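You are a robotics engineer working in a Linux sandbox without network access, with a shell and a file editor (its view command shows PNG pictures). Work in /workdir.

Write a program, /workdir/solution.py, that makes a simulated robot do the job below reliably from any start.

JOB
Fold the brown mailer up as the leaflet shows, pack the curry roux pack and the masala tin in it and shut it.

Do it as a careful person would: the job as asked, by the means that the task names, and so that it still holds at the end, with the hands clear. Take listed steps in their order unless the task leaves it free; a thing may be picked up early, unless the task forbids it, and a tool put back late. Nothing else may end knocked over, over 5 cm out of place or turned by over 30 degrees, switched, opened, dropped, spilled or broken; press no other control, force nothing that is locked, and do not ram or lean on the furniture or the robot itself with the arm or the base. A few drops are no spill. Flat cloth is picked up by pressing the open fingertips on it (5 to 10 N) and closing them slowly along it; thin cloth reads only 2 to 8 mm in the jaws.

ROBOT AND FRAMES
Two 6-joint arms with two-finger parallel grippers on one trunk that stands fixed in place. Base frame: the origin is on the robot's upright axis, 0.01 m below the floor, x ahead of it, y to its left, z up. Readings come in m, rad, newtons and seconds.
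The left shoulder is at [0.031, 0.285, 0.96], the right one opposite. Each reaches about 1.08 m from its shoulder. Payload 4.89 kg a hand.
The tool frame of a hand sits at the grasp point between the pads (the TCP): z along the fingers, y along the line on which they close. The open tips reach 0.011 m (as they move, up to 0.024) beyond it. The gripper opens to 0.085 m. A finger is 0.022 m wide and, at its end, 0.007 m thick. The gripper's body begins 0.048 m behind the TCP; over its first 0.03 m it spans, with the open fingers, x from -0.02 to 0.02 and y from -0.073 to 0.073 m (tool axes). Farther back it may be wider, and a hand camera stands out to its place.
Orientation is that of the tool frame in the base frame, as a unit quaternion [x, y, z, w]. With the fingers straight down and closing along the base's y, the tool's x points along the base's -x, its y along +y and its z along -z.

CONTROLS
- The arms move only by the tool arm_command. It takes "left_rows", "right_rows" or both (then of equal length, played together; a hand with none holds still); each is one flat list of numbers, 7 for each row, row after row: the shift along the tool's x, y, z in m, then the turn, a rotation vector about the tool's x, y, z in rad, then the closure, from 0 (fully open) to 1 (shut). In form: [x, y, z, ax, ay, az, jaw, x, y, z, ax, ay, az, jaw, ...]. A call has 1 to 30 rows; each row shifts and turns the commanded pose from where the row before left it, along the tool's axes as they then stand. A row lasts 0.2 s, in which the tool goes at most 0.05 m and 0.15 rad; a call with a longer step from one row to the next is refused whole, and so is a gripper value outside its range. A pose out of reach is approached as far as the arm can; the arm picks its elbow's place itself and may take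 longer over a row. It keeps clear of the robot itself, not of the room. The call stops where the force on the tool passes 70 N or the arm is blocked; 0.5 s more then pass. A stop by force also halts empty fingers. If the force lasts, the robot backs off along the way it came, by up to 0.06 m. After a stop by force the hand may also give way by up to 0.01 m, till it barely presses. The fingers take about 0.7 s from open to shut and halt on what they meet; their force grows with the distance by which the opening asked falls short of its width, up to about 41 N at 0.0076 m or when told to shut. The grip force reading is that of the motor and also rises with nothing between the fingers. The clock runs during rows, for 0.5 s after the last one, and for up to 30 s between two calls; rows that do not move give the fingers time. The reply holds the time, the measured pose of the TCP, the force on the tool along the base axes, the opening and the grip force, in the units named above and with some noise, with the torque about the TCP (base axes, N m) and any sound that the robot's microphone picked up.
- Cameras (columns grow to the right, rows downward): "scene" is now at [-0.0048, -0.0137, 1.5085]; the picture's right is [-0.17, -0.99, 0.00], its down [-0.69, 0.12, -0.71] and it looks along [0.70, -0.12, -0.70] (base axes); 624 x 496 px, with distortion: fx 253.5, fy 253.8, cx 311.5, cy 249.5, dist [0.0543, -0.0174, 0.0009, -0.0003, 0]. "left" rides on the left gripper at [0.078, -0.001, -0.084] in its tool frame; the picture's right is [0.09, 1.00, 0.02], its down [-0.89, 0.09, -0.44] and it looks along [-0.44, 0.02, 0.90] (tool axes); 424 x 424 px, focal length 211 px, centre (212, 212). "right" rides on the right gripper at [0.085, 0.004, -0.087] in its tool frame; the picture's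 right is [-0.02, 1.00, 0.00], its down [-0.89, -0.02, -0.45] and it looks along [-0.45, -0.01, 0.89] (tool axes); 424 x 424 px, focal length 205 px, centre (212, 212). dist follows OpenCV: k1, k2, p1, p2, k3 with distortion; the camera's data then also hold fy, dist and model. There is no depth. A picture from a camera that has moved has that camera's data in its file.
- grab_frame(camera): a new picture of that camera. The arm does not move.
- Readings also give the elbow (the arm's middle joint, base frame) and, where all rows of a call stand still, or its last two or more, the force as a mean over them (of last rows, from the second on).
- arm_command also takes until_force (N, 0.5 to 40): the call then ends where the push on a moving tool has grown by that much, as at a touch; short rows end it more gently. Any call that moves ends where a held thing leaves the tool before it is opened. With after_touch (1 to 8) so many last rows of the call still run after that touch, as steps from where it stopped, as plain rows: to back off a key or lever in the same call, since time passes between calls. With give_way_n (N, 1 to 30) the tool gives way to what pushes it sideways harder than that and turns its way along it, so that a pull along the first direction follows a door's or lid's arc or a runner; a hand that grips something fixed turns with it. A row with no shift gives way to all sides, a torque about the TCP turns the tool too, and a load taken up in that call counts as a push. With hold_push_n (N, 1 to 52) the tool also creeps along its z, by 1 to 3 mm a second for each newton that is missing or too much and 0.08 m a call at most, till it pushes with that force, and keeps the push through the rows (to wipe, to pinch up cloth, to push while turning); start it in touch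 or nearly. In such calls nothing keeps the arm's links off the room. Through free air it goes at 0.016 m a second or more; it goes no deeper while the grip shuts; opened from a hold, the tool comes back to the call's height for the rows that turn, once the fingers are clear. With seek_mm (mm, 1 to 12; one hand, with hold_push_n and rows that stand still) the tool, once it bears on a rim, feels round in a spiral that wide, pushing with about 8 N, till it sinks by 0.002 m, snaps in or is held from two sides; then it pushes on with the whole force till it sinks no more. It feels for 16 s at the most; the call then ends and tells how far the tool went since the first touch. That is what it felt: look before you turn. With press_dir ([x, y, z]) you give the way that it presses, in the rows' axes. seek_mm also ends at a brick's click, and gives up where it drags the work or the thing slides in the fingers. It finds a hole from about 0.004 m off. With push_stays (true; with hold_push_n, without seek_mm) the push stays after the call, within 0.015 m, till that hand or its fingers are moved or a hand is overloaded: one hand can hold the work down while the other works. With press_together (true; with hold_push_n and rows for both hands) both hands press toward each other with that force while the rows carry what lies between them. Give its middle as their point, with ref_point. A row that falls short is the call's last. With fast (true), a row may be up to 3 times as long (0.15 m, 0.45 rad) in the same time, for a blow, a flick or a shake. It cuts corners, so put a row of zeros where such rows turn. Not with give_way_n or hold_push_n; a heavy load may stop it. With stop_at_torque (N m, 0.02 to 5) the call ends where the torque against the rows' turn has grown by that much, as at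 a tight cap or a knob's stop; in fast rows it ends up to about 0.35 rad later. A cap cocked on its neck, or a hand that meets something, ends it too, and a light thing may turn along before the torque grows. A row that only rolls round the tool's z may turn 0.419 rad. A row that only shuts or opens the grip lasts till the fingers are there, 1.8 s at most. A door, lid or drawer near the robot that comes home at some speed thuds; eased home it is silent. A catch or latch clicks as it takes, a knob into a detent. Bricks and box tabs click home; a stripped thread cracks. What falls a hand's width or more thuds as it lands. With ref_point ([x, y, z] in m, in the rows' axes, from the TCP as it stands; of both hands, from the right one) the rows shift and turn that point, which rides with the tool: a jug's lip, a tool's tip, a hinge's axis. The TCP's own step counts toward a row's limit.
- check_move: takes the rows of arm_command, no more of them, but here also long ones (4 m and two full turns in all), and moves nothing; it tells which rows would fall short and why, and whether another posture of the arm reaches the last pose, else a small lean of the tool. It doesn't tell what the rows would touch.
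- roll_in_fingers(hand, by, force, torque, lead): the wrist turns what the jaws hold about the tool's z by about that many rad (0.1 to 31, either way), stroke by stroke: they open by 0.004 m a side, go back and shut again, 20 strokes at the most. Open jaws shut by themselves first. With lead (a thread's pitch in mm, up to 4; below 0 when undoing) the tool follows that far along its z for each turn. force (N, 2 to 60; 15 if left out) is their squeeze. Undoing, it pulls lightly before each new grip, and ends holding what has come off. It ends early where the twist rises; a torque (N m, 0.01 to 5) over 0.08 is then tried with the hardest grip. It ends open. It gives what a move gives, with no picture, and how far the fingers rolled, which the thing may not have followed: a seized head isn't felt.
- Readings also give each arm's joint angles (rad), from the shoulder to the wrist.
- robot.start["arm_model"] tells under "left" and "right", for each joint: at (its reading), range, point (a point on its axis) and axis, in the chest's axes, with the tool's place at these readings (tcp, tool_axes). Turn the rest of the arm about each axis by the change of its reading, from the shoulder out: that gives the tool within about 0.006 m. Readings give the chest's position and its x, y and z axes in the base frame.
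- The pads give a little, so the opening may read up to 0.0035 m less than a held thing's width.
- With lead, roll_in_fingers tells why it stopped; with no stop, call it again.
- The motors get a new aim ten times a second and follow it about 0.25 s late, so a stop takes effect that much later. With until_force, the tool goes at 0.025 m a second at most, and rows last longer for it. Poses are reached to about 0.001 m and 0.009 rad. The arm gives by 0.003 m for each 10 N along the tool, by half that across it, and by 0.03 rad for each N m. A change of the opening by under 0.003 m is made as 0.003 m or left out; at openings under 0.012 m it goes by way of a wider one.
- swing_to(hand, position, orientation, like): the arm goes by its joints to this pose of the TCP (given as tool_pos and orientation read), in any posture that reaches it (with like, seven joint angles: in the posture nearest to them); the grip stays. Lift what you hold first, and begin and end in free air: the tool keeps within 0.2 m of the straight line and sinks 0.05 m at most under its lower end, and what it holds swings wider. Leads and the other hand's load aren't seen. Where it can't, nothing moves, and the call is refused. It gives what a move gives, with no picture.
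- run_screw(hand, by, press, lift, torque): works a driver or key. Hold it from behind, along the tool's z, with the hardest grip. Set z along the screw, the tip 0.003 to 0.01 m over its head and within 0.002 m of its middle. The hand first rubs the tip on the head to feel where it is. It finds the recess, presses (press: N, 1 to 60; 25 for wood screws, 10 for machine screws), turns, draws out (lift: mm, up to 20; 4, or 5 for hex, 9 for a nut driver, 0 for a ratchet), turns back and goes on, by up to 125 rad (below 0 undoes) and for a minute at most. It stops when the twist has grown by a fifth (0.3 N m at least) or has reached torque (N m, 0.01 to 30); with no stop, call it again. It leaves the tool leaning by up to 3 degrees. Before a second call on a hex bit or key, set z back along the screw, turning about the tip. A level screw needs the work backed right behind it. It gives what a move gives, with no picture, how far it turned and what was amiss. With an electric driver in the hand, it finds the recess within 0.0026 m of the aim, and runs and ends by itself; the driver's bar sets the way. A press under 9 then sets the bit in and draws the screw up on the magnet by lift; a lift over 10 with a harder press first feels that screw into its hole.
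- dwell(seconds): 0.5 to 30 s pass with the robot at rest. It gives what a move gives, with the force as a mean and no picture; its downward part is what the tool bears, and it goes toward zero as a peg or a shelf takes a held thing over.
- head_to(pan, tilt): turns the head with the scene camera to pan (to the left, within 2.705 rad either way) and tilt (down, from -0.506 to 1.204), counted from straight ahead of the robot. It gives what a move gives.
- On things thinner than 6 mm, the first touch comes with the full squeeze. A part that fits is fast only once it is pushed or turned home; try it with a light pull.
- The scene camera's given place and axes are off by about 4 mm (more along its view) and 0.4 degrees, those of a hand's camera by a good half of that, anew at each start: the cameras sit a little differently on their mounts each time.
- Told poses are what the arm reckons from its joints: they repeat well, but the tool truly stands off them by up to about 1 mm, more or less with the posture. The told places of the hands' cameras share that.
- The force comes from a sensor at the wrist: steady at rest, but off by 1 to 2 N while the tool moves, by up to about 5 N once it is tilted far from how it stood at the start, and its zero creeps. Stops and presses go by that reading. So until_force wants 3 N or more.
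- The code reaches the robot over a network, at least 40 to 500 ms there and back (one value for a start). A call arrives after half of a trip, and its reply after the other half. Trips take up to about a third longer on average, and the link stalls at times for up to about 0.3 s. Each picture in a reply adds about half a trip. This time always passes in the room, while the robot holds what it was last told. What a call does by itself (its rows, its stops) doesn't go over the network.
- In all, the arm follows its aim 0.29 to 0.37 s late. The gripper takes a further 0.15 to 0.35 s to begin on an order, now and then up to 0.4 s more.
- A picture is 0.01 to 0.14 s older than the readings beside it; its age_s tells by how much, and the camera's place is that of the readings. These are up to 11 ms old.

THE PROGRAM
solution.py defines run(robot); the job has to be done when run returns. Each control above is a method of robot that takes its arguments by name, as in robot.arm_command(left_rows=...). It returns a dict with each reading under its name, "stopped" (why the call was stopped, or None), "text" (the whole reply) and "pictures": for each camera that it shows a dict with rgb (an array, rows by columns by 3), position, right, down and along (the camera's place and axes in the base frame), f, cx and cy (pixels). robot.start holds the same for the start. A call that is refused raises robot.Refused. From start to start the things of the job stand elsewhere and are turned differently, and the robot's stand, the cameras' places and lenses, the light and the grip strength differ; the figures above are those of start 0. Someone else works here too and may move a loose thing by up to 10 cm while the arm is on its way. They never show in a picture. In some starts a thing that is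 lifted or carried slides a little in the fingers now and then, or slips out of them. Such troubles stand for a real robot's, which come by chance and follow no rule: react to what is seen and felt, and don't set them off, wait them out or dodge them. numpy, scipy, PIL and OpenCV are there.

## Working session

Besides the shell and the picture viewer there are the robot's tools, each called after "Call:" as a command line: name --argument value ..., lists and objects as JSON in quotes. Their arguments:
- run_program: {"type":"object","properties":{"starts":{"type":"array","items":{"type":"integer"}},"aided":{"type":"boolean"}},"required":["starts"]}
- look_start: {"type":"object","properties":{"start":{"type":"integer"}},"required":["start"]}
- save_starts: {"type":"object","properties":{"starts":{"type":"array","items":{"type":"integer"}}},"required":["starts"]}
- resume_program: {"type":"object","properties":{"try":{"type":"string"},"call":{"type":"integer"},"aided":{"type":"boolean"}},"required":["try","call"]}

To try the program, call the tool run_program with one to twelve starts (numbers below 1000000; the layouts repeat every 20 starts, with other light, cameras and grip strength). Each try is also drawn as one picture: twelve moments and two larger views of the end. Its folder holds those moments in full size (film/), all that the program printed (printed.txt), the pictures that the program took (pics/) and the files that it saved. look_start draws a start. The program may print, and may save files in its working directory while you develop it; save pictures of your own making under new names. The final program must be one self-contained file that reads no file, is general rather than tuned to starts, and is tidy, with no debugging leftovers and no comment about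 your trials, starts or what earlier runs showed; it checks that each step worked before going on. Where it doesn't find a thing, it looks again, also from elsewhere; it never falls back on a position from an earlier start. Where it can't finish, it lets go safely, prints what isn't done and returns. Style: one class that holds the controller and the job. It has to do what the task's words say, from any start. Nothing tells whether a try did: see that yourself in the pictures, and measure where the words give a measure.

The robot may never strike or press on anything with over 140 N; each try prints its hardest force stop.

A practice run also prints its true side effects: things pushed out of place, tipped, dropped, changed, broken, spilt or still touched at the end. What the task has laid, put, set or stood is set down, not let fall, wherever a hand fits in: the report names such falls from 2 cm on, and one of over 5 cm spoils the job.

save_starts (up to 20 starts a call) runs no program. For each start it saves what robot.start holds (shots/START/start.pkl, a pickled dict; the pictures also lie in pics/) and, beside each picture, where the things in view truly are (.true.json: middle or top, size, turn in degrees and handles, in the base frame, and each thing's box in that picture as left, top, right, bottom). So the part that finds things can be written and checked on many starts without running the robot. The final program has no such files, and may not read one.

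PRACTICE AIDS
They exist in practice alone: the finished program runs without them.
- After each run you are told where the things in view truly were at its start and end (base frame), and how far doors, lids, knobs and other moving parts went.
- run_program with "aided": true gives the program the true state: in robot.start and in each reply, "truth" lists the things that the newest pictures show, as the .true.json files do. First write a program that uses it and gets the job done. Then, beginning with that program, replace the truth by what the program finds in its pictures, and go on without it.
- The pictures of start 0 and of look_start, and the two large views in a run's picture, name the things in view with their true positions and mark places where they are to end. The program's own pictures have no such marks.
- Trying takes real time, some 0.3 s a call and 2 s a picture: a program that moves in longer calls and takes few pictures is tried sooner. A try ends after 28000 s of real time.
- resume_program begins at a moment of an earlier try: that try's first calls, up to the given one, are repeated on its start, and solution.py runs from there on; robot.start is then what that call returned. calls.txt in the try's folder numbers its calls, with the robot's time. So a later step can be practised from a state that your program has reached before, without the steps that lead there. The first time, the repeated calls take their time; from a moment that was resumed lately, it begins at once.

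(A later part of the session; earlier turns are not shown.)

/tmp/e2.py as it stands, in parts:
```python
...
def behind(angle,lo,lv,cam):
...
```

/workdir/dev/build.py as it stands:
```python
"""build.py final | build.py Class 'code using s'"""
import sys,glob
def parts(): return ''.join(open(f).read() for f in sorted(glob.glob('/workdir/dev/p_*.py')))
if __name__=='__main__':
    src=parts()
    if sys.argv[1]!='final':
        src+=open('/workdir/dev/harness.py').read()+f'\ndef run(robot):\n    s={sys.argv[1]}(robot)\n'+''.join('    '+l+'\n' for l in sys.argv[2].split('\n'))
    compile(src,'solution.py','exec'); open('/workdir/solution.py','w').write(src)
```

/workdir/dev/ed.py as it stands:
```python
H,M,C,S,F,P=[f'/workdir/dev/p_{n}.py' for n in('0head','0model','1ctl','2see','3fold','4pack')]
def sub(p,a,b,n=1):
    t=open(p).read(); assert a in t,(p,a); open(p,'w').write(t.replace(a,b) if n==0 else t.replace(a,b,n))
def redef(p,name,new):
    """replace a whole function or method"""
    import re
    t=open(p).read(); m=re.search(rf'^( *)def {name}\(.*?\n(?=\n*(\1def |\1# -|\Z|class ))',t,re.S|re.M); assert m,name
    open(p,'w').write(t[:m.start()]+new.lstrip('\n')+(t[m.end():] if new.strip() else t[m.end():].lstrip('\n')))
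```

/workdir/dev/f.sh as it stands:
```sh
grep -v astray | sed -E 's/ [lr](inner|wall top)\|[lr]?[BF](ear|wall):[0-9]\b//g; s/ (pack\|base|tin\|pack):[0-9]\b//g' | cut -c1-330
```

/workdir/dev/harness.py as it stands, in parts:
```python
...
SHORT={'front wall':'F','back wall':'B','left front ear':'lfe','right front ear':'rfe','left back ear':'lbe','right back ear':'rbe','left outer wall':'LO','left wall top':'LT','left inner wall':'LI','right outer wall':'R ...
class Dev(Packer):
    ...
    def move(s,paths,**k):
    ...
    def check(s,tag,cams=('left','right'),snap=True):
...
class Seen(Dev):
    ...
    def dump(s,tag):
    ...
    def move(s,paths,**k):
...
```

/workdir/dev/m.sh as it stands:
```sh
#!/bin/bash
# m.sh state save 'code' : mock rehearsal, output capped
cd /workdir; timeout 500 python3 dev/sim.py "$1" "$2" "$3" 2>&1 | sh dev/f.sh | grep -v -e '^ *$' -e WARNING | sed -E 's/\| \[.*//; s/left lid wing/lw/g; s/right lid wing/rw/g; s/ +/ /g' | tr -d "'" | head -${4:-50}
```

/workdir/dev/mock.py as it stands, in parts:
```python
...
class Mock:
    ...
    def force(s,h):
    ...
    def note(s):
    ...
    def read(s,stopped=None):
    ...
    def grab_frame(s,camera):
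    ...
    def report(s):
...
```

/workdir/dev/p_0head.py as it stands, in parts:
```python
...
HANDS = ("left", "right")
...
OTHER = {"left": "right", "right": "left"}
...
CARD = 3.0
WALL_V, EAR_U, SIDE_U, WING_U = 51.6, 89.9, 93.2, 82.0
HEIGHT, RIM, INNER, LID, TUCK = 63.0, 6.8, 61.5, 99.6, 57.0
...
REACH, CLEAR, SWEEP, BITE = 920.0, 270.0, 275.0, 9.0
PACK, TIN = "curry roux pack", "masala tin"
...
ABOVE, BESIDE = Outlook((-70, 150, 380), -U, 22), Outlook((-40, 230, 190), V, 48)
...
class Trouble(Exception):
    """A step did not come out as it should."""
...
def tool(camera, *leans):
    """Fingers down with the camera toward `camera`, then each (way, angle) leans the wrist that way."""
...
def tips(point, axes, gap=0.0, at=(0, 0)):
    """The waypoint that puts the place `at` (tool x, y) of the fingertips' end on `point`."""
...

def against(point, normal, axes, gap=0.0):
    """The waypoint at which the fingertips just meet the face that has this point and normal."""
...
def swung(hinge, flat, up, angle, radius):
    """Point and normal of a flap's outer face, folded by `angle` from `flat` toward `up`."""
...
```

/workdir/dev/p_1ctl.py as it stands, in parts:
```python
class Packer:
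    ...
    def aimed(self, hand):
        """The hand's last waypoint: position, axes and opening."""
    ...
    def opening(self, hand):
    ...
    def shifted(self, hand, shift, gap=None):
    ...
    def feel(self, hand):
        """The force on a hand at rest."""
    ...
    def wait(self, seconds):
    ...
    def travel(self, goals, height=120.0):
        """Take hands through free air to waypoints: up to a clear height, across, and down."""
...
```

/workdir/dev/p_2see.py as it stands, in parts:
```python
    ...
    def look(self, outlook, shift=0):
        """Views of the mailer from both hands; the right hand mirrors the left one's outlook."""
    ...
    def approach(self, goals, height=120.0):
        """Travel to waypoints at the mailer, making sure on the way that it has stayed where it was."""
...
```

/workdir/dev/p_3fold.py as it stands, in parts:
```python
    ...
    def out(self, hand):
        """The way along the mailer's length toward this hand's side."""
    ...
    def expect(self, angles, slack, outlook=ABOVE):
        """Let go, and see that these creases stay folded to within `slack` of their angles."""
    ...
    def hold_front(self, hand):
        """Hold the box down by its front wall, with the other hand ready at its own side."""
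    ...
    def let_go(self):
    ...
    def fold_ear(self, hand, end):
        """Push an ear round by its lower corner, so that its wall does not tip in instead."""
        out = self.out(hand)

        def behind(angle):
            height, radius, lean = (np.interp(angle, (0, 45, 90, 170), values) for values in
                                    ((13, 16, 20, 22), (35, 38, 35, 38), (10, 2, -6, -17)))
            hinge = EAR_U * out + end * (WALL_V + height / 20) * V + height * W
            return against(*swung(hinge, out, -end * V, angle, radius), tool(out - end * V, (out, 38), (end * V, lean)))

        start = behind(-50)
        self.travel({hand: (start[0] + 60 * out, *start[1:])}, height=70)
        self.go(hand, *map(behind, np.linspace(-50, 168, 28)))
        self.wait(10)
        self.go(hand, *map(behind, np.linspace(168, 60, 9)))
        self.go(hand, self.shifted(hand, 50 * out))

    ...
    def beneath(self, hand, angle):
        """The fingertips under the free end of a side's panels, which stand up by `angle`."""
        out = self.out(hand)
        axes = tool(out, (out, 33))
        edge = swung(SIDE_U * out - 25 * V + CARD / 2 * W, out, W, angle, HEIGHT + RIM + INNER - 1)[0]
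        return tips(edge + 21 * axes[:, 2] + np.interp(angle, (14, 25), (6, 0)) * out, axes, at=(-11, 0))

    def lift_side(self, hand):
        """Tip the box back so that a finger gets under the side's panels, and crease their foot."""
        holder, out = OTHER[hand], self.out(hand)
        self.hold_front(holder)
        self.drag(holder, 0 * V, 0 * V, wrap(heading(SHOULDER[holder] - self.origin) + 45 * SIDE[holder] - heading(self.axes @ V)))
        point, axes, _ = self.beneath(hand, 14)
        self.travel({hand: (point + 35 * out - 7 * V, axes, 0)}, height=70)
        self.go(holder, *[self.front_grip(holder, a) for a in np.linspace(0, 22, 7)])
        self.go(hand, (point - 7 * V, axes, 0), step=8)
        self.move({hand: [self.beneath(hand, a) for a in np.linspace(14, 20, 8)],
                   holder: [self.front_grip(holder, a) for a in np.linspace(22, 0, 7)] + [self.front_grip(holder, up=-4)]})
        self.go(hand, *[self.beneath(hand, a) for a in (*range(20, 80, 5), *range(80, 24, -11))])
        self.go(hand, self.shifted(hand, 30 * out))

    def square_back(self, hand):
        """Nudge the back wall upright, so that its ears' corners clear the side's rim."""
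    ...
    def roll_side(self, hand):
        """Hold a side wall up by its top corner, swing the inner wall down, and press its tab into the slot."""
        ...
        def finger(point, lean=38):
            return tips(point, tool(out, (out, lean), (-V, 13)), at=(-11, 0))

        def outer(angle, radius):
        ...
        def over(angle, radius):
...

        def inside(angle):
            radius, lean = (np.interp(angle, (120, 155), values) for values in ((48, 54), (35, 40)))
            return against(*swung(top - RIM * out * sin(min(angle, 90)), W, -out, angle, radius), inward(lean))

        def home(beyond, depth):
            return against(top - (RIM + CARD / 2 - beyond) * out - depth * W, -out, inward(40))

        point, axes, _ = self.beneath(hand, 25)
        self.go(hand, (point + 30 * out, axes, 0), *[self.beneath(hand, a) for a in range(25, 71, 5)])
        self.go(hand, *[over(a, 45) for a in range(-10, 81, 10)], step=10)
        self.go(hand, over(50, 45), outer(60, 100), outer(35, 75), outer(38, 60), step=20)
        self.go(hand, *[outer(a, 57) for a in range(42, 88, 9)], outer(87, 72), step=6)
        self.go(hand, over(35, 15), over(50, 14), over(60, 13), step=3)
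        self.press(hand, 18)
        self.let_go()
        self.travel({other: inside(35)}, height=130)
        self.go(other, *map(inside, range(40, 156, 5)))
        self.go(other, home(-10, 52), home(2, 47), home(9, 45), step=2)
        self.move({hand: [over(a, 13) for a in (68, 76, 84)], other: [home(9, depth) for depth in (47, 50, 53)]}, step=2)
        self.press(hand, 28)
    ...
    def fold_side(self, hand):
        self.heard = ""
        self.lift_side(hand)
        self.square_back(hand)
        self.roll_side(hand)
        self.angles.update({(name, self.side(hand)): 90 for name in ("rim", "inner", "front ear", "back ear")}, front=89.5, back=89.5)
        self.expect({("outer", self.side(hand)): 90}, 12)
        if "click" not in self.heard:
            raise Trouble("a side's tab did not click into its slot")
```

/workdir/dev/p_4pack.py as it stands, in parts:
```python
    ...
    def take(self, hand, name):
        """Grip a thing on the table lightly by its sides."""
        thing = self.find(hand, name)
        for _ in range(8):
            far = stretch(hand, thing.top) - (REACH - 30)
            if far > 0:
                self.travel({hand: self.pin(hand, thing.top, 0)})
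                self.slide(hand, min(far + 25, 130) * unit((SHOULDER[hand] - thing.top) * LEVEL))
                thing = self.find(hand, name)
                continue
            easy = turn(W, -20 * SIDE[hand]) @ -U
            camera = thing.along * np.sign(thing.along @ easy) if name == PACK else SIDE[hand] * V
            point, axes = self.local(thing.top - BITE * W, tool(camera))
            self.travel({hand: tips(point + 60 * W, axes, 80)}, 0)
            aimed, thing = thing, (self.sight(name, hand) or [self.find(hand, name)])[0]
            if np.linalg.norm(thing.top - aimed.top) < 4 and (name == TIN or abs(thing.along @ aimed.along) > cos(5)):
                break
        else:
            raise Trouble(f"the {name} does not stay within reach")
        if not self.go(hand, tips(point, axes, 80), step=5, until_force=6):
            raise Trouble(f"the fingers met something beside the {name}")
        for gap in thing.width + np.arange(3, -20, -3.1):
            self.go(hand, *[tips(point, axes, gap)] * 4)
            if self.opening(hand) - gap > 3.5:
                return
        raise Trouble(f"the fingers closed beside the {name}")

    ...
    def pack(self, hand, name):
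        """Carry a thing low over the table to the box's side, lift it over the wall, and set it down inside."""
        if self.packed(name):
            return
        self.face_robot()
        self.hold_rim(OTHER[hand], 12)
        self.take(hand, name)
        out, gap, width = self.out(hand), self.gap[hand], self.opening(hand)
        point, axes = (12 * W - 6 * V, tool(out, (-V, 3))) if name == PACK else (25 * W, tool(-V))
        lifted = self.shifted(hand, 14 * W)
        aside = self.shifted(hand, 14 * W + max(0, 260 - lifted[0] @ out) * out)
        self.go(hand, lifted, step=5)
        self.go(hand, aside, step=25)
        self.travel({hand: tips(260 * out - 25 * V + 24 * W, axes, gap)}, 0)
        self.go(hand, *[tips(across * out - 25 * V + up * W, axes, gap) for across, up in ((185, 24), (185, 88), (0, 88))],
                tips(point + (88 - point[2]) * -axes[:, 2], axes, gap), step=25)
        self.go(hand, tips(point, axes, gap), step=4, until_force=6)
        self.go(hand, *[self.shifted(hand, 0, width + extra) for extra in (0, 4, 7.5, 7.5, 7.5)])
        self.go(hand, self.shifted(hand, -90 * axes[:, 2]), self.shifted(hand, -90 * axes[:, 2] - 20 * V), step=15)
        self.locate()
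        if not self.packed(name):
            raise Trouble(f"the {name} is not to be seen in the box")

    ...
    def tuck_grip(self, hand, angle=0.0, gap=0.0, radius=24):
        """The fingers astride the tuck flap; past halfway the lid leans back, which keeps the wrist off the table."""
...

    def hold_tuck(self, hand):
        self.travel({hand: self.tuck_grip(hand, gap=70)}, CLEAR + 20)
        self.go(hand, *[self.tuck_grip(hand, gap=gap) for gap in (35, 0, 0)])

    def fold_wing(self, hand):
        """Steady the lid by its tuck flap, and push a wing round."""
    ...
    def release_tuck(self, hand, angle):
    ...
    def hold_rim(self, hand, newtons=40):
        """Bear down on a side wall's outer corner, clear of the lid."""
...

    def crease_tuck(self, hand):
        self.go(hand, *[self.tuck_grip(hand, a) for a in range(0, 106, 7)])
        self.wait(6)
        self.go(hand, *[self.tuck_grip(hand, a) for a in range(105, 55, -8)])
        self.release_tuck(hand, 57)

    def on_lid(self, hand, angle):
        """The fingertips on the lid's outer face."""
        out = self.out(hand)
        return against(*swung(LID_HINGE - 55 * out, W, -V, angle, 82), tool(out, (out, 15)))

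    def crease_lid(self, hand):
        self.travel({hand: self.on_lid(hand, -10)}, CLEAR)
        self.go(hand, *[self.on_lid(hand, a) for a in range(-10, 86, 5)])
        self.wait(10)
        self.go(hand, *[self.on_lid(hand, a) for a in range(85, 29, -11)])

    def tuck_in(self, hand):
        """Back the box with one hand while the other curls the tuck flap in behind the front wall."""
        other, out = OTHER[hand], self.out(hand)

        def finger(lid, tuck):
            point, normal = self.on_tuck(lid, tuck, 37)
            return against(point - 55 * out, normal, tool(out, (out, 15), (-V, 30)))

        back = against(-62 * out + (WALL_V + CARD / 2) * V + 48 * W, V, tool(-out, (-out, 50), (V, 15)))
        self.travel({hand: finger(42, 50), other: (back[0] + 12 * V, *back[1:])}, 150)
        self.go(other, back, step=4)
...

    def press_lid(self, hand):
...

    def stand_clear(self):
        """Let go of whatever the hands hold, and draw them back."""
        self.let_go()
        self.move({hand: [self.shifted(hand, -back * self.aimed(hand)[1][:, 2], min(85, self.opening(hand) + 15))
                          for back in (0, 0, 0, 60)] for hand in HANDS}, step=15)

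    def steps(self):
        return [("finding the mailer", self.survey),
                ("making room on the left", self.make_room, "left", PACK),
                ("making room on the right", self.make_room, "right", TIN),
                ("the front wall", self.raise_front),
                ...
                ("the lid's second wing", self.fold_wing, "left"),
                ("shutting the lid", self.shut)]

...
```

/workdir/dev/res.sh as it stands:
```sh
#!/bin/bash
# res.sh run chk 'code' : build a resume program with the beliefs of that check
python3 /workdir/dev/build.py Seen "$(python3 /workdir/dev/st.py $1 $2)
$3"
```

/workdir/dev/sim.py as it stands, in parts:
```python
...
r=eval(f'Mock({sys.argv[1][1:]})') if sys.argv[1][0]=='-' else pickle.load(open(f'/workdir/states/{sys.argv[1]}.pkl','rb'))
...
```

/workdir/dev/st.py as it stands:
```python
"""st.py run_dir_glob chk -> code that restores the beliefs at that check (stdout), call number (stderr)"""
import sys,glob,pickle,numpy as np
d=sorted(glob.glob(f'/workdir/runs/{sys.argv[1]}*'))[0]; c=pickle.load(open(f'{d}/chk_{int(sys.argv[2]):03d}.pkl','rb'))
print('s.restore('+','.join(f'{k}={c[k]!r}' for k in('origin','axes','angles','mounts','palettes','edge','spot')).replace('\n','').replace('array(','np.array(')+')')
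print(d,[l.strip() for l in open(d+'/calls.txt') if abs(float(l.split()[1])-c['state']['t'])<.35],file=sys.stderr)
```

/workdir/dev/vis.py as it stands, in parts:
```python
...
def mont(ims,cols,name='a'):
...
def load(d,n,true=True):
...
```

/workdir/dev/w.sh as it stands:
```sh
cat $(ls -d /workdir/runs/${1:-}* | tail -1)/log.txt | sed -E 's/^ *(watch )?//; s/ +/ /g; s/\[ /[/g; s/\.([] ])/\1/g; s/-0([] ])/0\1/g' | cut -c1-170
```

```bash
cd /workdir && python3 - <<'E'
exec(open('dev/ed.py').read())
sub(F,"""            height, radius, lean = (np.interp(angle, (0, 45, 90, 170), values) for values in
                                    ((13, 16, 20, 22), (35, 38, 35, 38), (10, 2, -6, -17)))
            hinge = EAR_U * out + end * (WALL_V + height / 20) * V + height * W
            return against(*swung(hinge, out, -end * V, angle, radius), tool(out - end * V, (out, 38), (end * V, lean)))

        start = behind(-50)
""","""            height, radius, slant, lean = (np.interp(angle, (0, 45, 90, 170), values) for values in
                                           ((13, 16, 20, 22), (35, 38, 35, 38), (50, 46, 40, 40), (10, 2, -6, -17)))
            hinge = EAR_U * out + end * (WALL_V + height / 20) * V + height * W
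            return against(*swung(hinge, out, -end * V, angle, radius), tool(out - end * V, (out, slant), (end * V, lean)))

        start = behind(-42)
""")
sub(F,"np.linspace(-50, 168, 28)","np.linspace(-42, 168, 27)")
sub(F,"""        edge = swung(SIDE_U * out - 25 * V + CARD / 2 * W, out, W, angle, HEIGHT + RIM + INNER - 1)[0]
""","""        hinge = SIDE_U * out - np.interp(angle, (20, 50), (25, 35)) * V + CARD / 2 * W
        edge = swung(hinge, out, W, angle, HEIGHT + RIM + INNER - 1)[0]
""")
sub(F,'''panels, and crease their foot."""''','''panels."""''')
sub(F,"""        self.go(hand, *[self.beneath(hand, a) for a in (*range(20, 80, 5), *range(80, 24, -11))])
        self.go(hand, self.shifted(hand, 30 * out))
""","")
sub(F,"return tips(point, tool(out, (out, lean), (-V, 13)), at=(-11, 0))","return tips(point - 4 * V, tool(out, (out, lean), (-V, 17)), at=(-11, 0))")
sub(F,"""        point, axes, _ = self.beneath(hand, 25)
        self.go(hand, (point + 30 * out, axes, 0), *[self.beneath(hand, a) for a in range(25, 71, 5)])
""","""        self.go(hand, *[self.beneath(hand, a) for a in range(20, 71, 5)])
""")
sub(F,"""        self.go(hand, over(50, 45), outer(60, 100), outer(35, 75), outer(38, 60), step=20)
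""","""        self.go(hand, over(50, 45), outer(60, 100), outer(40, 140), step=20)
        self.square_back(hand)
        self.go(hand, outer(30, 110), outer(35, 75), outer(38, 60), step=20)
""")
sub(F,"""        self.square_back(hand)
        self.roll_side(hand)""","""        self.roll_side(hand)""")
E
cat > /tmp/e.py <<'E'
r.near=('left lid wing','right lid wing')
for h in HANDS:
    s.hold_front(OTHER[h]); r.report()
    for e in (1,-1): s.fold_ear(h,e); s.check('ear',snap=False)
    s.let_go(); s.look(ABOVE)
E
cat > /tmp/e3.py <<'E'
r.near=('left lid wing','right lid wing','lid')
go=s.go
def g2(h,*p,**k):
    go(h,*p,**k); s.check(str(sys._getframe(1).f_lineno),snap=False)
s.lift_side('right'); r.report(); s.go=g2; s.roll_side('right')
E
sh dev/m.sh w0 w1 "$(cat /tmp/e.py)" 30 | sed -E 's/ [lr][-+](face|pad)\|Fwall:[0-9]+//g';  sh dev/m.sh w1 w2 "$(cat /tmp/e3.py)" 40 | sed -E 's/ [lr][-+](face|pad)\|Fwall:[0-9]+//g'
```

```text
[22.9] ear: F=90 B=88 rbe=93 
 l+pad|rBear:4 l-pad|rBear:2 l-pad|router:1 {arms: 232, rw: (10, left +coupler), lw: (21, right +coupler)}
[36.2] ear: rfe=99 
 l+pad|rFear:3 l-coupler|rBear:7 l-follower|rBear:5 l-pad|rFear:4 {arms: 230, rw: (0, left -coupler)}
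[61.2] ear: lbe=93 
 r+pad|lBear:4 r-pad|lBear:4 {arms: 232, lw: (10, right -coupler)}
[74.4] ear: lfe=99 
 r+follower|lBear:4 r+pad|lFear:4 r-pad|lFear:5 {arms: 230, lw: (0, right +coupler)}
[97.8] 871: F=90 B=88 lfe=99 rfe=99 lbe=93 rbe=93 LO=67 LT=7 LI=6 
 r+pad|linner:3 r-pad|linner:1 {arms: 294}
[101.1] 872: LO=90 LT=71 LI=12 
 louter|lBear:2 louter|lFear:3 r+pad|linner:4 r-pad|linner:1 {arms: 168, lid: (24, right +coupler)}
[103.7] 873: LO=48 LT=35 LI=5 
 r-pad|linner:5 {lid: (24, right +coupler), arms: 185, lw: (0, right +coupler)}
[111.6] 843: 
 lBear|base-11:0 rBear|base11:0 {arms: 244, lid: (0, right +face), lw: (22, right -link)}
[113.8] 875: 
 {arms: 314}
[116.9] 876: LO=81 LT=42 
 r+pad|linner:2 r+pad|louter:1 r+pad|lwall top:1 r-pad|louter:1 {arms: 269, lw: (0, right +coupler)}
[118.7] 877: LO=90 LT=50 LI=6 
 r-pad|linner:8 r-pad|lwall top:10 {arms: 240, lw: (21, right +coupler)}
[120.7] 410: LT=60 LI=4 
 louter|lFear:1 r-pad|linner:9 r-pad|lwall top:10 {lw: (0, right +coupler), arms: 240}
[121.8] 794: 
 louter|lFear:1 r-pad|linner:6 r-pad|lwall top:9 {lw: (21, right +coupler), arms: 239}
[130.3] 881: lfe=91 lbe=90 LT=99 LI=53 
 l+pad|linner:6 l-pad|linner:3 louter|lBear:2 louter|lFear:2 lwall top|lBear:12 lwall top|lFear:14 r-pad|linner:9 r-pad|lwall top:16 {lw: (0, right +coupler), arms: 172}
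[134.1] 882: lfe=90 LT=76 LI=105 
 l+pad|linner:16 l-pad|linner:2 linner tab|base:16 linner tab|lBear:1 linner tab|lFear:2 louter|lBear:5 louter|lFear:4 r-pad|lwall top:21 {lw: (21, right +coupler), arms: 165, lidgap: 20}
 t 135.7 TEXT [click]
[137.8] 410: LT=90 LI=91 
 l+pad|linner:16 linner tab|lBear:1 linner tab|lFear:1 linner tab|table:12 louter|lBear:7 louter|lFear:5 r-pad|lwall top:29 {lw: (21, right +coupler), arms: 127, lidgap: 15, left CLICK: 1, lid: (24, right +coupler)}
[139.8] 885: lfe=91 lbe=91 
 louter|lBear:4 louter|lFear:4 r-pad|lwall top:29 {lid: (24, right +coupler), arms: 137, lidgap: 20, lw: (0, right +coupler)}
```

```bash
cd /workdir && python3 - <<'E'
exec(open('dev/ed.py').read())
sub(P,"""            raise Trouble(f"the {name} does not stay within reach")
""","""            raise Trouble(f"the {name} does not stay within reach")
        self.go(hand, tips(point + 60 * W, axes, 80), tips(point + 30 * W, axes, 80))
""")
sub(P,"((185, 24), (185, 88), (0, 88))],\n                tips(point + (88 - point[2])","((185, 24), (185, 95), (0, 95))],\n                tips(point + (95 - point[2])")
redef(P,'hold_tuck','''
    def hold_tuck(self, hand):
        self.travel({hand: self.tuck_grip(hand, self.angles["tuck"], 70, 60)}, CLEAR + 20)
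        self.go(hand, *[self.tuck_grip(hand, self.angles["tuck"], gap) for gap in (70, 35, 0, 0)])
''')
redef(P,'crease_tuck','''
    def crease_tuck(self, hand):
        self.hold_rim(OTHER[hand])
        self.hold_tuck(hand)
        self.go(hand, *[self.tuck_grip(hand, a) for a in np.linspace(self.angles["tuck"], 105, 16)])
        self.wait(6)
        self.go(hand, *[self.tuck_grip(hand, a) for a in range(105, 55, -8)])
        self.release_tuck(hand, 57)
        self.expect({"tuck": 56}, 20, BESIDE)
''')
redef(P,'crease_lid','''
    def crease_lid(self, hand):
        self.hold_rim(OTHER[hand])
        self.travel({hand: self.on_lid(hand, -15)}, CLEAR)
        self.go(hand, *[self.on_lid(hand, a) for a in range(-10, 86, 5)])
        self.wait(10)
        self.go(hand, *[self.on_lid(hand, a) for a in range(85, 29, -11)])
        self.expect({"lid": 51}, 15, BESIDE)
''')
sub(P,"self.travel({hand: finger(42, 50), other:","self.approach({hand: finger(42, 50), other:")
redef(P,'shut','''
    def shut(self, hand):
        self.tuck_in(hand)
        self.press_lid(hand)
        self.expect({"lid": 90, "tuck": 80}, 11, BESIDE)
''')
sub(P,"""                ("shutting the lid", self.shut)]""","""                ("the tuck flap", self.crease_tuck, "right"),
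                ("the lid's crease", self.crease_lid, "right"),
                ("shutting the lid", self.shut, "right")]""")
redef(P,'stand_clear','''
    def stand_clear(self):
        """Set down and let go of whatever the hands hold, and draw them back."""
        self.let_go()
        for hand in HANDS:
            if self.gap[hand] > 30 and self.opening(hand) - self.gap[hand] > 2:
                self.go(hand, self.shifted(hand, -100 * W), step=4, until_force=5)
        self.move({hand: [self.shifted(hand, -back * self.aimed(hand)[1][:, 2], min(85, self.opening(hand) + 8))
                          for back in (0, 0, 0, 60)] for hand in HANDS}, step=15)
''')
E
grep -h -o 'lid=[-0-9]*/[-0-9]*' runs/033*/log.txt | head; python3 dev/build.py Seen 's.run()'
```

```text
lid=88/92
lid=85/92
lid=88/92
lid=87/92
lid=87/92
lid=88/92
```

Call:
run_program --starts '[114,103,118,107]' --aided true

```text
start 114: the program ran to its end; ended at 1356 s after 471 calls; force stops 0; side effects: curry roux pack was let fall 4 cm into its place; picture: runs/037_start114/film.png
truly, at the start (base frame, m): brown mailer middle [0.845, -0.208, 0.737], turned 147.0 degrees; curry roux pack middle [0.969, 0.06, 0.745], turned -154.0 degrees; brown mailer inside top [0.842, -0.211, 0.739], turned 147.0 degrees; masala tin middle [0.831, -0.568, 0.744], turned -80.0 degrees; brown mailer right lid wing middle [0.668, -0.289, 0.737], turned to 0.0 degrees (shut 90.0, open 0.0); brown mailer tuck flap middle [0.714, -0.412, 0.737], turned to -0.0 degrees (shut 90.0, open 0.0); brown mailer lid middle [0.756, -0.346, 0.737], turned to -0.0 degrees (shut 90.0, open 0.0); brown mailer right back ear middle [0.706, -0.216, 0.737], turned to 0.0 degrees (shut 90.0, open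 0.0); onion jar middle [0.363, 0.834, 0.76], turned -95.0 degrees
truly, at the end (base frame, m): brown mailer right wall top middle [0.789, -0.091, 0.8], turned to 93.2 degrees (shut 90.0, open 0.0); brown mailer left wall top middle [0.769, 0.088, 0.8], turned to 93.3 degrees (shut 90.0, open 0.0); brown mailer right lid wing middle [0.789, -0.078, 0.776], turned to 101.0 degrees (shut 90.0, open 0.0); brown mailer left lid wing middle [0.772, 0.077, 0.776], turned to 100.0 degrees (shut 90.0, open 0.0); brown mailer right outer wall middle [0.789, -0.094, 0.769], turned to 89.6 degrees (shut 90.0, open 0.0); brown mailer right inner wall middle [0.789, -0.087, 0.769], turned to 86.1 degrees (shut 90.0, open 0.0); brown mailer left outer wall middle [0.768, 0.092, 0.769], turned to 89.6 degrees (shut 90.0, open 0.0); brown mailer left inner wall middle [0.769, 0.085, 0.769], turned to 86.0 degrees (shut 90.0, open 0.0); brown mailer lid middle [0.779, -0.001, 0.798], turned to 91.5 degrees (shut 90.0, open 0.0); brown mailer front wall middle [0.727, -0.007, 0.769], turned to 89.2 degrees (shut 90.0, open 0.0); brown mailer tuck flap middle [0.73, -0.007, 0.768], turned to 88.1 degrees (shut 90.0, open 0.0); brown mailer back wall middle [0.829, 0.005, 0.769], turned to 91.2 degrees (shut 90.0, open 0.0)
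truly, parts that move: brown mailer right lid wing turns from 90 (shut) to 0 (open) degrees: 0 at the start, -1.6 to 168.8 on the way, 101 at the end; brown mailer tuck flap turns from 90 (shut) to 0 (open) degrees: -0 at the start, -1.3 to 115.3 on the way, 88.1 at the end; brown mailer lid turns from 90 (shut) to 0 (open) degrees: -0 at the start, -17.5 to 91.5 on the way, 91.5 at the end; brown mailer right back ear turns from 90 (shut) to 0 (open) degrees: 0 at the start, -36.1 to 160.5 on the way, 90 at the end; brown mailer right front ear turns from 90 (shut) to 0 (open) degrees: -0 at the start, -40.8 to 166.5 on the way, 89.5 at the end; brown mailer right outer wall turns from 90 (shut) to 0 (open) degrees: -0 at the start, -0.2 to 90.4 on the way, 89.6 at the end; brown mailer front wall turns from 90 (shut) to 0 (open) degrees: 0 at the start, 0 to 150 on the way, 89.2 at the end; brown mailer right wall top turns from 90 (shut) to 0 (open) degrees: -0 at the start, -1.3 to 98.4 on the way, 93.2 at the end

start 103: the program ran to its end; ended at 1081 s after 430 calls; force stops 0; side effects: curry roux pack was let fall 3 cm into its place; picture: runs/037_start103/film.png
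truly, at the start (base frame, m): brown mailer middle [0.831, -0.018, 0.744], turned 121.0 degrees; curry roux pack middle [0.902, 0.219, 0.752], turned -125.0 degrees; brown mailer inside top [0.827, -0.02, 0.745], turned 121.0 degrees; masala tin middle [0.932, -0.354, 0.751], turned -81.0 degrees; brown mailer left lid wing middle [0.743, -0.192, 0.744], turned to 0.0 degrees (shut 90.0, open 0.0); brown mailer left back ear middle [0.818, -0.157, 0.744], turned to 0.0 degrees (shut 90.0, open 0.0); brown mailer tuck flap middle [0.622, -0.141, 0.744], turned to -0.0 degrees (shut 90.0, open 0.0); brown mailer lid middle [0.689, -0.102, 0.744], turned to -0.0 degrees (shut 90.0, open 0.0); brown mailer left inner wall middle [0.929, -0.185, 0.744], turned to -0.0 degrees (shut 90.0, open 0.0); brown mailer back wall middle [0.759, -0.061, 0.744], turned to -0.0 degrees (shut 90.0, open 0.0); brown mailer left outer wall middle [0.894, -0.126, 0.744], turned to -0.0 degrees (shut 90.0, open 0.0); onion jar middle [0.327, 0.879, 0.766], turned -93.0 degrees; brown mailer right lid wing middle [0.636, -0.011, 0.744], turned to 0.0 degrees (shut 90.0, open 0.0); brown mailer left front ear middle [0.958, -0.074, 0.744], turned to -0.0 degrees (shut 90.0, open 0.0); brown mailer right back ear middle [0.703, 0.037, 0.744], turned to 0.0 degrees (shut 90.0, open 0.0)
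truly, at the end (base frame, m): brown mailer left wall top middle [0.752, 0.088, 0.807], turned to 93.2 degrees (shut 90.0, open 0.0); brown mailer right wall top middle [0.768, -0.091, 0.807], turned to 93.3 degrees (shut 90.0, open 0.0); brown mailer left lid wing middle [0.755, 0.076, 0.782], turned to 100.6 degrees (shut 90.0, open 0.0); brown mailer right lid wing middle [0.769, -0.079, 0.782], turned to 100.2 degrees (shut 90.0, open 0.0); brown mailer left outer wall middle [0.752, 0.092, 0.776], turned to 89.6 degrees (shut 90.0, open 0.0); brown mailer right outer wall middle [0.769, -0.095, 0.776], turned to 89.6 degrees (shut 90.0, open 0.0); brown mailer left inner wall middle [0.753, 0.085, 0.776], turned to 86.2 degrees (shut 90.0, open 0.0); brown mailer right inner wall middle [0.768, -0.087, 0.776], turned to 86.0 degrees (shut 90.0, open 0.0); brown mailer lid middle [0.761, -0.001, 0.804], turned to 91.5 degrees (shut 90.0, open 0.0); brown mailer front wall middle [0.709, -0.006, 0.775], turned to 89.2 degrees (shut 90.0, open 0.0); brown mailer back wall middle [0.811, 0.003, 0.775], turned to 91.2 degrees (shut 90.0, open 0.0)
truly, parts that move: brown mailer left lid wing turns from 90 (shut) to 0 (open) degrees: 0 at the start, -4.3 to 168.3 on the way, 100.6 at the end; brown mailer left back ear turns from 90 (shut) to 0 (open) degrees: 0 at the start, -44.4 to 162.6 on the way, 90 at the end; brown mailer tuck flap turns from 90 (shut) to 0 (open) degrees: -0 at the start, -1.3 to 115.3 on the way, 88.1 at the end; brown mailer lid turns from 90 (shut) to 0 (open) degrees: -0 at the start, -18.4 to 91.5 on the way, 91.5 at the end; brown mailer left inner wall turns from 90 (shut) to 0 (open) degrees: -0 at the start, -0.9 to 102.9 on the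 way, 86.2 at the end; brown mailer back wall turns from 90 (shut) to 0 (open) degrees: -0 at the start, -0 to 152.2 on the way, 91.2 at the end; brown mailer left outer wall turns from 90 (shut) to 0 (open) degrees: -0 at the start, -0.1 to 90.7 on the way, 89.6 at the end; brown mailer right lid wing turns from 90 (shut) to 0 (open) degrees: 0 at the start, -1.8 to 167.6 on the way, 100.2 at the end

start 118: the program ran to its end; ended at 928 s after 394 calls; force stops 0; side effects: curry roux pack was let fall 5 cm into its place; picture: runs/037_start118/film.png
truly, at the start (base frame, m): brown mailer middle [0.708, 0.088, 0.74], turned -78.0 degrees; curry roux pack middle [0.79, 0.337, 0.747], turned -33.0 degrees; brown mailer inside top [0.712, 0.089, 0.742], turned -78.0 degrees; masala tin middle [0.879, -0.151, 0.748], turned 2.0 degrees; brown mailer left inner wall middle [0.666, 0.277, 0.74], turned to -0.0 degrees (shut 90.0, open 0.0); brown mailer left front ear middle [0.604, 0.18, 0.74], turned to -0.0 degrees (shut 90.0, open 0.0); brown mailer left wall top middle [0.674, 0.244, 0.74], turned to -0.0 degrees (shut 90.0, open 0.0); brown mailer left outer wall middle [0.681, 0.21, 0.74], turned to -0.0 degrees (shut 90.0, open 0.0); brown mailer right front ear middle [0.652, -0.04, 0.74], turned to -0.0 degrees (shut 90.0, open 0.0); brown mailer right inner wall middle [0.75, -0.101, 0.74], turned to -0.0 degrees (shut 90.0, open 0.0); brown mailer right wall top middle [0.742, -0.068, 0.74], turned to -0.0 degrees (shut 90.0, open 0.0); brown mailer right outer wall middle [0.735, -0.034, 0.74], turned to -0.0 degrees (shut 90.0, open 0.0); brown mailer left back ear middle [0.763, 0.215, 0.74], turned to 0.0 degrees (shut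 90.0, open 0.0); brown mailer front wall middle [0.627, 0.07, 0.74], turned to 0.0 degrees (shut 90.0, open 0.0); brown mailer right back ear middle [0.812, -0.005, 0.74], turned to 0.0 degrees (shut 90.0, open 0.0); brown mailer left lid wing middle [0.846, 0.226, 0.74], turned to 0.0 degrees (shut 90.0, open 0.0)
truly, at the end (base frame, m): brown mailer left wall top middle [0.661, 0.089, 0.803], turned to 93.2 degrees (shut 90.0, open 0.0); brown mailer right wall top middle [0.676, -0.091, 0.803], turned to 93.3 degrees (shut 90.0, open 0.0); brown mailer left lid wing middle [0.663, 0.077, 0.778], turned to 100.1 degrees (shut 90.0, open 0.0); brown mailer right lid wing middle [0.676, -0.079, 0.778], turned to 100.3 degrees (shut 90.0, open 0.0); brown mailer left outer wall middle [0.66, 0.092, 0.772], turned to 89.6 degrees (shut 90.0, open 0.0); brown mailer left inner wall middle [0.661, 0.085, 0.772], turned to 86.2 degrees (shut 90.0, open 0.0); brown mailer right outer wall middle [0.676, -0.094, 0.772], turned to 89.6 degrees (shut 90.0, open 0.0); brown mailer right inner wall middle [0.675, -0.087, 0.772], turned to 86.0 degrees (shut 90.0, open 0.0); brown mailer lid middle [0.668, -0.001, 0.801], turned to 91.5 degrees (shut 90.0, open 0.0); brown mailer front wall middle [0.616, -0.006, 0.772], turned to 89.2 degrees (shut 90.0, open 0.0); brown mailer back wall middle [0.719, 0.003, 0.772], turned to 91.2 degrees (shut 90.0, open 0.0)
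truly, parts that move: brown mailer left inner wall turns from 90 (shut) to 0 (open) degrees: -0 at the start, -0 to 104.1 on the way, 86.2 at the end; brown mailer left front ear turns from 90 (shut) to 0 (open) degrees: -0 at the start, -38.4 to 170.3 on the way, 90 at the end; brown mailer left wall top turns from 90 (shut) to 0 (open) degrees: -0 at the start, -0 to 98.6 on the way, 93.2 at the end; brown mailer left outer wall turns from 90 (shut) to 0 (open) degrees: -0 at the start, -0.1 to 90.7 on the way, 89.6 at the end; brown mailer right front ear turns from 90 (shut) to 0 (open) degrees: -0 at the start, -38.4 to 166.3 on the way, 89.8 at the end; brown mailer right inner wall turns from 90 (shut) to 0 (open) degrees: -0 at the start, -0 to 104.7 on the way, 86 at the end; brown mailer right wall top turns from 90 (shut) to 0 (open) degrees: -0 at the start, -0 to 98.4 on the way, 93.3 at the end; brown mailer right outer wall turns from 90 (shut) to 0 (open) degrees: -0 at the start, -0 to 90.4 on the way, 89.6 at the end

start 107: the program ran to its end; ended at 1018 s after 380 calls; force stops 0; side effects: none; picture: runs/037_start107/film.png
truly, at the start (base frame, m): brown mailer middle [0.753, 0.076, 0.742], turned -86.0 degrees; curry roux pack middle [0.983, 0.39, 0.75], turned 91.0 degrees; brown mailer inside top [0.757, 0.077, 0.744], turned -86.0 degrees; masala tin middle [0.907, -0.109, 0.749], turned -24.0 degrees; brown mailer left front ear middle [0.663, 0.183, 0.742], turned to -0.0 degrees (shut 90.0, open 0.0); brown mailer left inner wall middle [0.738, 0.27, 0.742], turned to -0.0 degrees (shut 90.0, open 0.0); brown mailer left wall top middle [0.741, 0.236, 0.742], turned to -0.0 degrees (shut 90.0, open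 0.0); brown mailer left outer wall middle [0.744, 0.201, 0.742], turned to -0.0 degrees (shut 90.0, open 0.0); brown mailer right inner wall middle [0.767, -0.117, 0.742], turned to -0.0 degrees (shut 90.0, open 0.0); brown mailer right wall top middle [0.764, -0.083, 0.742], turned to -0.0 degrees (shut 90.0, open 0.0); brown mailer front wall middle [0.67, 0.07, 0.742], turned to 0.0 degrees (shut 90.0, open 0.0); brown mailer right front ear middle [0.679, -0.042, 0.742], turned to -0.0 degrees (shut 90.0, open 0.0); brown mailer right outer wall middle [0.762, -0.048, 0.742], turned to -0.0 degrees (shut 90.0, open 0.0); brown mailer left back ear middle [0.826, 0.195, 0.742], turned to 0.0 degrees (shut 90.0, open 0.0); brown mailer right back ear middle [0.842, -0.03, 0.742], turned to 0.0 degrees (shut 90.0, open 0.0); brown mailer back wall middle [0.836, 0.083, 0.742], turned to -0.0 degrees (shut 90.0, open 0.0)
truly, at the end (base frame, m): brown mailer right wall top middle [0.681, -0.091, 0.805], turned to 93.5 degrees (shut 90.0, open 0.0); brown mailer left wall top middle [0.654, 0.087, 0.805], turned to 93.2 degrees (shut 90.0, open 0.0); brown mailer right lid wing middle [0.68, -0.079, 0.78], turned to 100.1 degrees (shut 90.0, open 0.0); brown mailer left lid wing middle [0.657, 0.075, 0.78], turned to 100.7 degrees (shut 90.0, open 0.0); brown mailer left outer wall middle [0.653, 0.091, 0.774], turned to 89.6 degrees (shut 90.0, open 0.0); brown mailer right outer wall middle [0.681, -0.094, 0.774], turned to 89.6 degrees (shut 90.0, open 0.0); brown mailer right inner wall middle [0.68, -0.087, 0.774], turned to 85.8 degrees (shut 90.0, open 0.0); brown mailer left inner wall middle [0.654, 0.083, 0.774], turned to 86.2 degrees (shut 90.0, open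 0.0); brown mailer lid middle [0.667, -0.002, 0.803], turned to 91.5 degrees (shut 90.0, open 0.0); brown mailer front wall middle [0.616, -0.01, 0.773], turned to 89.2 degrees (shut 90.0, open 0.0); brown mailer back wall middle [0.717, 0.006, 0.774], turned to 91.2 degrees (shut 90.0, open 0.0)
truly, parts that move: brown mailer left front ear turns from 90 (shut) to 0 (open) degrees: -0 at the start, -37.1 to 166.2 on the way, 89.9 at the end; brown mailer left inner wall turns from 90 (shut) to 0 (open) degrees: -0 at the start, -0 to 101.6 on the way, 86.2 at the end; brown mailer left wall top turns from 90 (shut) to 0 (open) degrees: -0 at the start, -0 to 98.6 on the way, 93.2 at the end; brown mailer left outer wall turns from 90 (shut) to 0 (open) degrees: -0 at the start, -0.1 to 90.6 on the way, 89.6 at the end; brown mailer right inner wall turns from 90 (shut) to 0 (open) degrees: -0 at the start, -0 to 103.3 on the way, 85.8 at the end; brown mailer right wall top turns from 90 (shut) to 0 (open) degrees: -0 at the start, -0 to 98.4 on the way, 93.5 at the end; brown mailer front wall turns from 90 (shut) to 0 (open) degrees: 0 at the start, 0 to 149.1 on the way, 89.2 at the end; brown mailer right front ear turns from 90 (shut) to 0 (open) degrees: -0 at the start, -37.1 to 168.7 on the way, 89.5 at the end
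```

```bash
cd /workdir && python3 dev/r.py 037
```

```text
037_start103 |mailer@0 #1 n591 err [-0.4 2.8 0.8] -0.1 |left@42 |right@66 |wall@72 F=89/90 |wall@273 B=91/91 |ears@373 B=75/75 rfe=104/101 rbe=90/85 |ears@443 lfe=101/99 lbe=93/78 |side@515 click@589.5 B=89/88 LO=89/90 |side@608 click@685.3 RO=90/90 |pack@702 packed curry [1 -11 12] 0 |tin@795 packed masal [0 0 30] 0 |wing@853 rw=102/100 |wing@898 lw=102/101 |flap@942 tuck=52/57 |crease@986 lid=53/51 |lid@1026 lid=118/92 tuck=81/88
037_start107 |mailer@0 #1 n649 err [-0.2 -2.1 -0 ] -0.1 |left@45 |right@55 |wall@79 F=89/89 |wall@159 B=89/89 |ears@258 B=75/75 rfe=105/101 rbe=93/84 |ears@336 lfe=97/99 lbe=87/79 |side@411 click@490.0 B=91/90 LO=90/90 |side@508 click@585.2 RO=90/90 |pack@603 rfe=90/89 packed curry [-4 -9 12] 0 |tin@715 packed masal [1 -3 30] 0 |wing@778 rw=101/100 |wing@826 lw=103/101 |flap@873 tuck=49/58 |crease@918 lid=54/51 |lid@958 lid=120/92 tuck=76/88
037_start114 |mailer@0 #1 n552 err [-1.1 3.4 0.2] -0.1 |left@52 |right@106 |wall@113 F=89/90 |wall@407 gain B=90/89 |ears@528 B=74/73 rfe=110/100 rbe=92/85 |ears@609 lfe=102/101 lbe=93/85 |side@687 click@775.3 B=91/90 LO=89/90 |side@795 click@883.6 RO=91/90 |pack@905 packed curry [0 -12 12] 0 |tin@1025 packed masal [0 -3 29] 0 |wing@1092 rw=102/101 |wing@1143 lw=103/100 |flap@1194 tuck=66/57 |crease@1242 lid=51/51 |lid@1288 lid=92/92 tuck=81/88
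037_start118 |mailer@0 #1 n575 err [-0.9 -3 0.9] -0.1 |left@40 |right@47 |wall@67 F=89/89 |wall@164 gain B=89/89 |ears@262 B=74/73 rfe=103/99 rbe=92/83 |ears@333 lfe=106/102 lbe=93/94 |side@403 click@474.1 B=90/89 LO=91/90 |side@490 click@561.3 RO=89/90 |pack@579 packed curry [-1 -13 10] 0 |tin@658 packed masal [1 -3 27] 0 |wing@712 rw=101/100 |wing@754 #30 n506 err [-2.2 -0.2 0.9] -0.4 lw=104/100 |flap@797 tuck=50/58 |crease@837 lid=53/50 |lid@875 #33 n385 err [-2.2 -1.1 0.9] -0.2 lid=114/92 tuck=79/88
```

```bash
cd /workdir; cp -r dev bak/v3; sh dev/w.sh 037_start118 | sed -n '/== packing the curry/,/== the lid.s first/p'; awk '$2>615 && $2<660' runs/037_start118/calls.txt | tr '\n' ';' | sed 's/ s arm_command//g'; cat runs/037_start118/printed.txt | head
```

```text
== packing the curry roux pack 579.1 maxF 17
[603.8] 20 loc 307 d [-2 0] 0 err [-1.9 -0.2 0.9] -0.4 rfe=90/90
[614.1] 21 curry sl 1 [-3 -1] 111 59 at [790 337 747] 0
[618.5] 22 curry l 1 [0 1] 111 56 at [790 337 747] 0
[622.7] 23 curry l 1 [-1 2] 108 54 at [790 337 747] 0
[658.0] 24 loc 544 d [2 4] 4 err [-1.7 -0.6 0.9] -0.2
packed curry [-1 -13 10] 0
== packing the masala tin 658.0 maxF 2
[669.0] 25 masal sr 2 [-7 0] 52 51 at [880 -244 748] 0
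[674.3] 26 masal r 1 [-1 0] 52 51 at [880 -244 748] 0
[678.1] 27 masal r 1 [0 0] 51 50 at [880 -244 748] 0
[712.2] 28 loc 465 d [0 3] -2 err [-1.6 0.5 0.9] -0.4
packed masal [1 -3 27] 0
== the lid's first wing 712.2 maxF 2
254 618.5;255 618.5 s grab_frame;256 622.7;257 622.8 s grab_frame;258 624.1;259 626.0;260 627.4;261 628.9;262 630.4;263 632.3;264 634.1;265 635.4;266 636.3;267 639.4;268 640.3;269 644.0;270 646.8;271 648.5;272 650.7;273 652.2;274 657.1;275 658.0;276 658.0 s grab_frame;277 658.1 s grab_frame;278 658.2 s grab_frame;
```

```bash
cd /workdir && cat > /tmp/x.py <<'E'
s.gap['left']=gap=s.opening('left')-4.2; s.pressing={'right'}; out=s.out('left'); s.note('opening',s.opening('left'))
for v,lean in ((-6,3),(-3,3),(-2,8),(-5,8),(1,12)):
    axes=tool(out,(-V,lean)); point=12*W+v*V
    at=lambda z: tips(point+(z-12)*-axes[:,2],axes,gap)
    s.go('left',at(95),step=10); F0=s.feel('left'); L=[]
    for z in (75,65,55,45,38,32,28,24,21,18,15,12):
        s.go('left',at(z),step=4); f=s.force('left')-F0; L.append(f'{z}:{f[1]:.0f},{f[2]:.0f}')
        if z==55 and lean==3 and v==-6: s.robot.grab_frame(camera='left'); s.robot.grab_frame(camera='right'); s.dump('w')
        if np.linalg.norm(f)>14: break
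    s.robot.grab_frame(camera='left'); s.robot.grab_frame(camera='right'); T=s.robot.T
    s.note(s.dump('w'),v,lean,*L,[(SHORT[k],round(T[k]['now'])) for k in('lid','back wall','front wall') if k in T],[((1000*np.array(T[n]['centre'])-s.origin)@s.axes).round() for n in (PACK,'brown mailer') if n in T])
    s.go('left',at(95),step=10)
E
sh dev/res.sh 037_start118 23 "$(cat /tmp/x.py)"
```

```text
/workdir/runs/037_start118 ['256 622.7 s arm_command', '257 622.8 s grab_frame']
```

Call:
resume_program --try "037_start118" --call 269 --aided true

```text
start 118: the program ran to its end; ended at 713 s after 66 calls; force stops 0; side effects: order box right side is still touched; order box right roll is still touched; order roux is still touched; picture: runs/038_start118/film.png
truly, at the start (base frame, m): brown mailer middle [0.708, 0.088, 0.74], turned -78.0 degrees; curry roux pack middle [0.79, 0.337, 0.747], turned -33.0 degrees; brown mailer inside top [0.712, 0.089, 0.742], turned -78.0 degrees; masala tin middle [0.879, -0.151, 0.748], turned 2.0 degrees; brown mailer left inner wall middle [0.666, 0.277, 0.74], turned to -0.0 degrees (shut 90.0, open 0.0); brown mailer left front ear middle [0.604, 0.18, 0.74], turned to -0.0 degrees (shut 90.0, open 0.0); brown mailer left wall top middle [0.674, 0.244, 0.74], turned to -0.0 degrees (shut 90.0, open 0.0); brown mailer left outer wall middle [0.681, 0.21, 0.74], turned to -0.0 degrees (shut 90.0, open 0.0); brown mailer right front ear middle [0.652, -0.04, 0.74], turned to -0.0 degrees (shut 90.0, open 0.0); brown mailer right inner wall middle [0.75, -0.101, 0.74], turned to -0.0 degrees (shut 90.0, open 0.0); brown mailer right wall top middle [0.742, -0.068, 0.74], turned to -0.0 degrees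 (shut 90.0, open 0.0); brown mailer right outer wall middle [0.735, -0.034, 0.74], turned to -0.0 degrees (shut 90.0, open 0.0); brown mailer left back ear middle [0.763, 0.215, 0.74], turned to 0.0 degrees (shut 90.0, open 0.0); brown mailer front wall middle [0.627, 0.07, 0.74], turned to 0.0 degrees (shut 90.0, open 0.0); brown mailer right back ear middle [0.812, -0.005, 0.74], turned to 0.0 degrees (shut 90.0, open 0.0); brown mailer left lid wing middle [0.846, 0.226, 0.74], turned to 0.0 degrees (shut 90.0, open 0.0)
truly, at the end (base frame, m): brown mailer middle [0.661, -0.001, 0.74], turned -85.0 degrees; curry roux pack middle [0.644, 0.0, 0.833], turned -90.0 degrees; brown mailer inside top [0.665, -0.001, 0.742], turned -85.0 degrees; brown mailer right wall top middle [0.669, -0.091, 0.803], turned to 93.3 degrees (shut 90.0, open 0.0); brown mailer right outer wall middle [0.67, -0.094, 0.772], turned to 89.6 degrees (shut 90.0, open 0.0); brown mailer right inner wall middle [0.669, -0.087, 0.772], turned to 86.1 degrees (shut 90.0, open 0.0); brown mailer right front ear middle [0.64, -0.093, 0.771], turned to 89.4 degrees (shut 90.0, open 0.0); brown mailer right lid wing middle [0.725, -0.101, 0.853], turned to -1.4 degrees (shut 90.0, open 0.0); brown mailer lid middle [0.715, 0.004, 0.853], turned to -1.4 degrees (shut 90.0, open 0.0); brown mailer front wall middle [0.61, -0.006, 0.772], turned to 89.3 degrees (shut 90.0, open 0.0); brown mailer left wall top middle [0.653, 0.089, 0.803], turned to 93.1 degrees (shut 90.0, open 0.0); brown mailer tuck flap middle [0.717, 0.004, 0.931], turned to 1.0 degrees (shut 90.0, open 0.0); brown mailer back wall middle [0.713, 0.004, 0.772], turned to 89.5 degrees (shut 90.0, open 0.0); brown mailer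 left inner wall middle [0.654, 0.085, 0.772], turned to 86.2 degrees (shut 90.0, open 0.0); brown mailer left front ear middle [0.624, 0.086, 0.771], turned to 89.4 degrees (shut 90.0, open 0.0); brown mailer left outer wall middle [0.653, 0.092, 0.772], turned to 89.6 degrees (shut 90.0, open 0.0)
truly, parts that move: brown mailer left inner wall turns from 90 (shut) to 0 (open) degrees: -0 at the start, -0 to 104.1 on the way, 86.2 at the end; brown mailer left front ear turns from 90 (shut) to 0 (open) degrees: -0 at the start, -38.4 to 170.3 on the way, 89.4 at the end; brown mailer left wall top turns from 90 (shut) to 0 (open) degrees: -0 at the start, -0 to 98.6 on the way, 93.1 at the end; brown mailer left outer wall turns from 90 (shut) to 0 (open) degrees: -0 at the start, -0.1 to 90.7 on the way, 89.6 at the end; brown mailer right front ear turns from 90 (shut) to 0 (open) degrees: -0 at the start, -38.4 to 166.3 on the way, 89.4 at the end; brown mailer right inner wall turns from 90 (shut) to 0 (open) degrees: -0 at the start, -0 to 104.7 on the way, 86.1 at the end; brown mailer right wall top turns from 90 (shut) to 0 (open) degrees: -0 at the start, -0 to 98.4 on the way, 93.3 at the end; brown mailer right outer wall turns from 90 (shut) to 0 (open) degrees: -0 at the start, -0 to 90.4 on the way, 89.6 at the end
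```

```bash
cd /workdir && sed -E 's/ +/ /g; s/array//g' runs/038*/log.txt; cat > /tmp/a.py <<'E'
exec(open('/workdir/dev/vis.py').read())
ims=[]
for n in (1,2,4):
    s,c=load('038*',n,False)
    for v in s.views: ims.append(np.clip(v.rgb*1.3,0,255)[:,:,::-1].astype(np.uint8))
mont(ims[::2]+ims[1::2],3)
E
python3 /tmp/a.py
```

```text
 opening 50.4
 [658.1] 2 w -6 3 75:0,1 65:0,1 55:2,3 45:2,3 38:3,2 32:2,2 28:2,3 24:1,7 21:1,11 18:0,18 [('B', 89), ('F', 89)] [([ 1., -7., 26.]), ([3., 4., 0.])]
 [673.8] 3 w -3 3 75:-1,1 65:0,1 55:-0,1 45:-1,1 38:-1,2 32:-1,1 28:-0,2 24:-1,5 21:-2,11 18:-2,15 [('B', 89), ('F', 90)] [([ 2., -4., 25.]), ([3., 3., 0.])]
 [688.7] 4 w -2 8 75:-0,0 65:-0,-0 55:1,1 45:0,0 38:1,1 32:2,3 28:1,8 24:-1,15 [('lid', -2), ('B', 89), ('F', 90)] [([ 2., -4., 29.]), ([3., 3., 0.])]
 [697.5] 5 w -5 8 75:-1,0 65:1,0 55:-2,15 [('lid', -2), ('B', 89), ('F', 90)] [([ 1., -11., 61.]), ([3., 3., 0.])]
 [710.9] 6 w 1 12 75:1,0 65:0,1 55:2,2 45:2,1 38:3,2 32:1,5 28:0,12 24:-0,19 [('lid', -2), ('B', 89), ('F', 90)] [([ 1., -2., 32.]), ([3., 3., 0.])]
```

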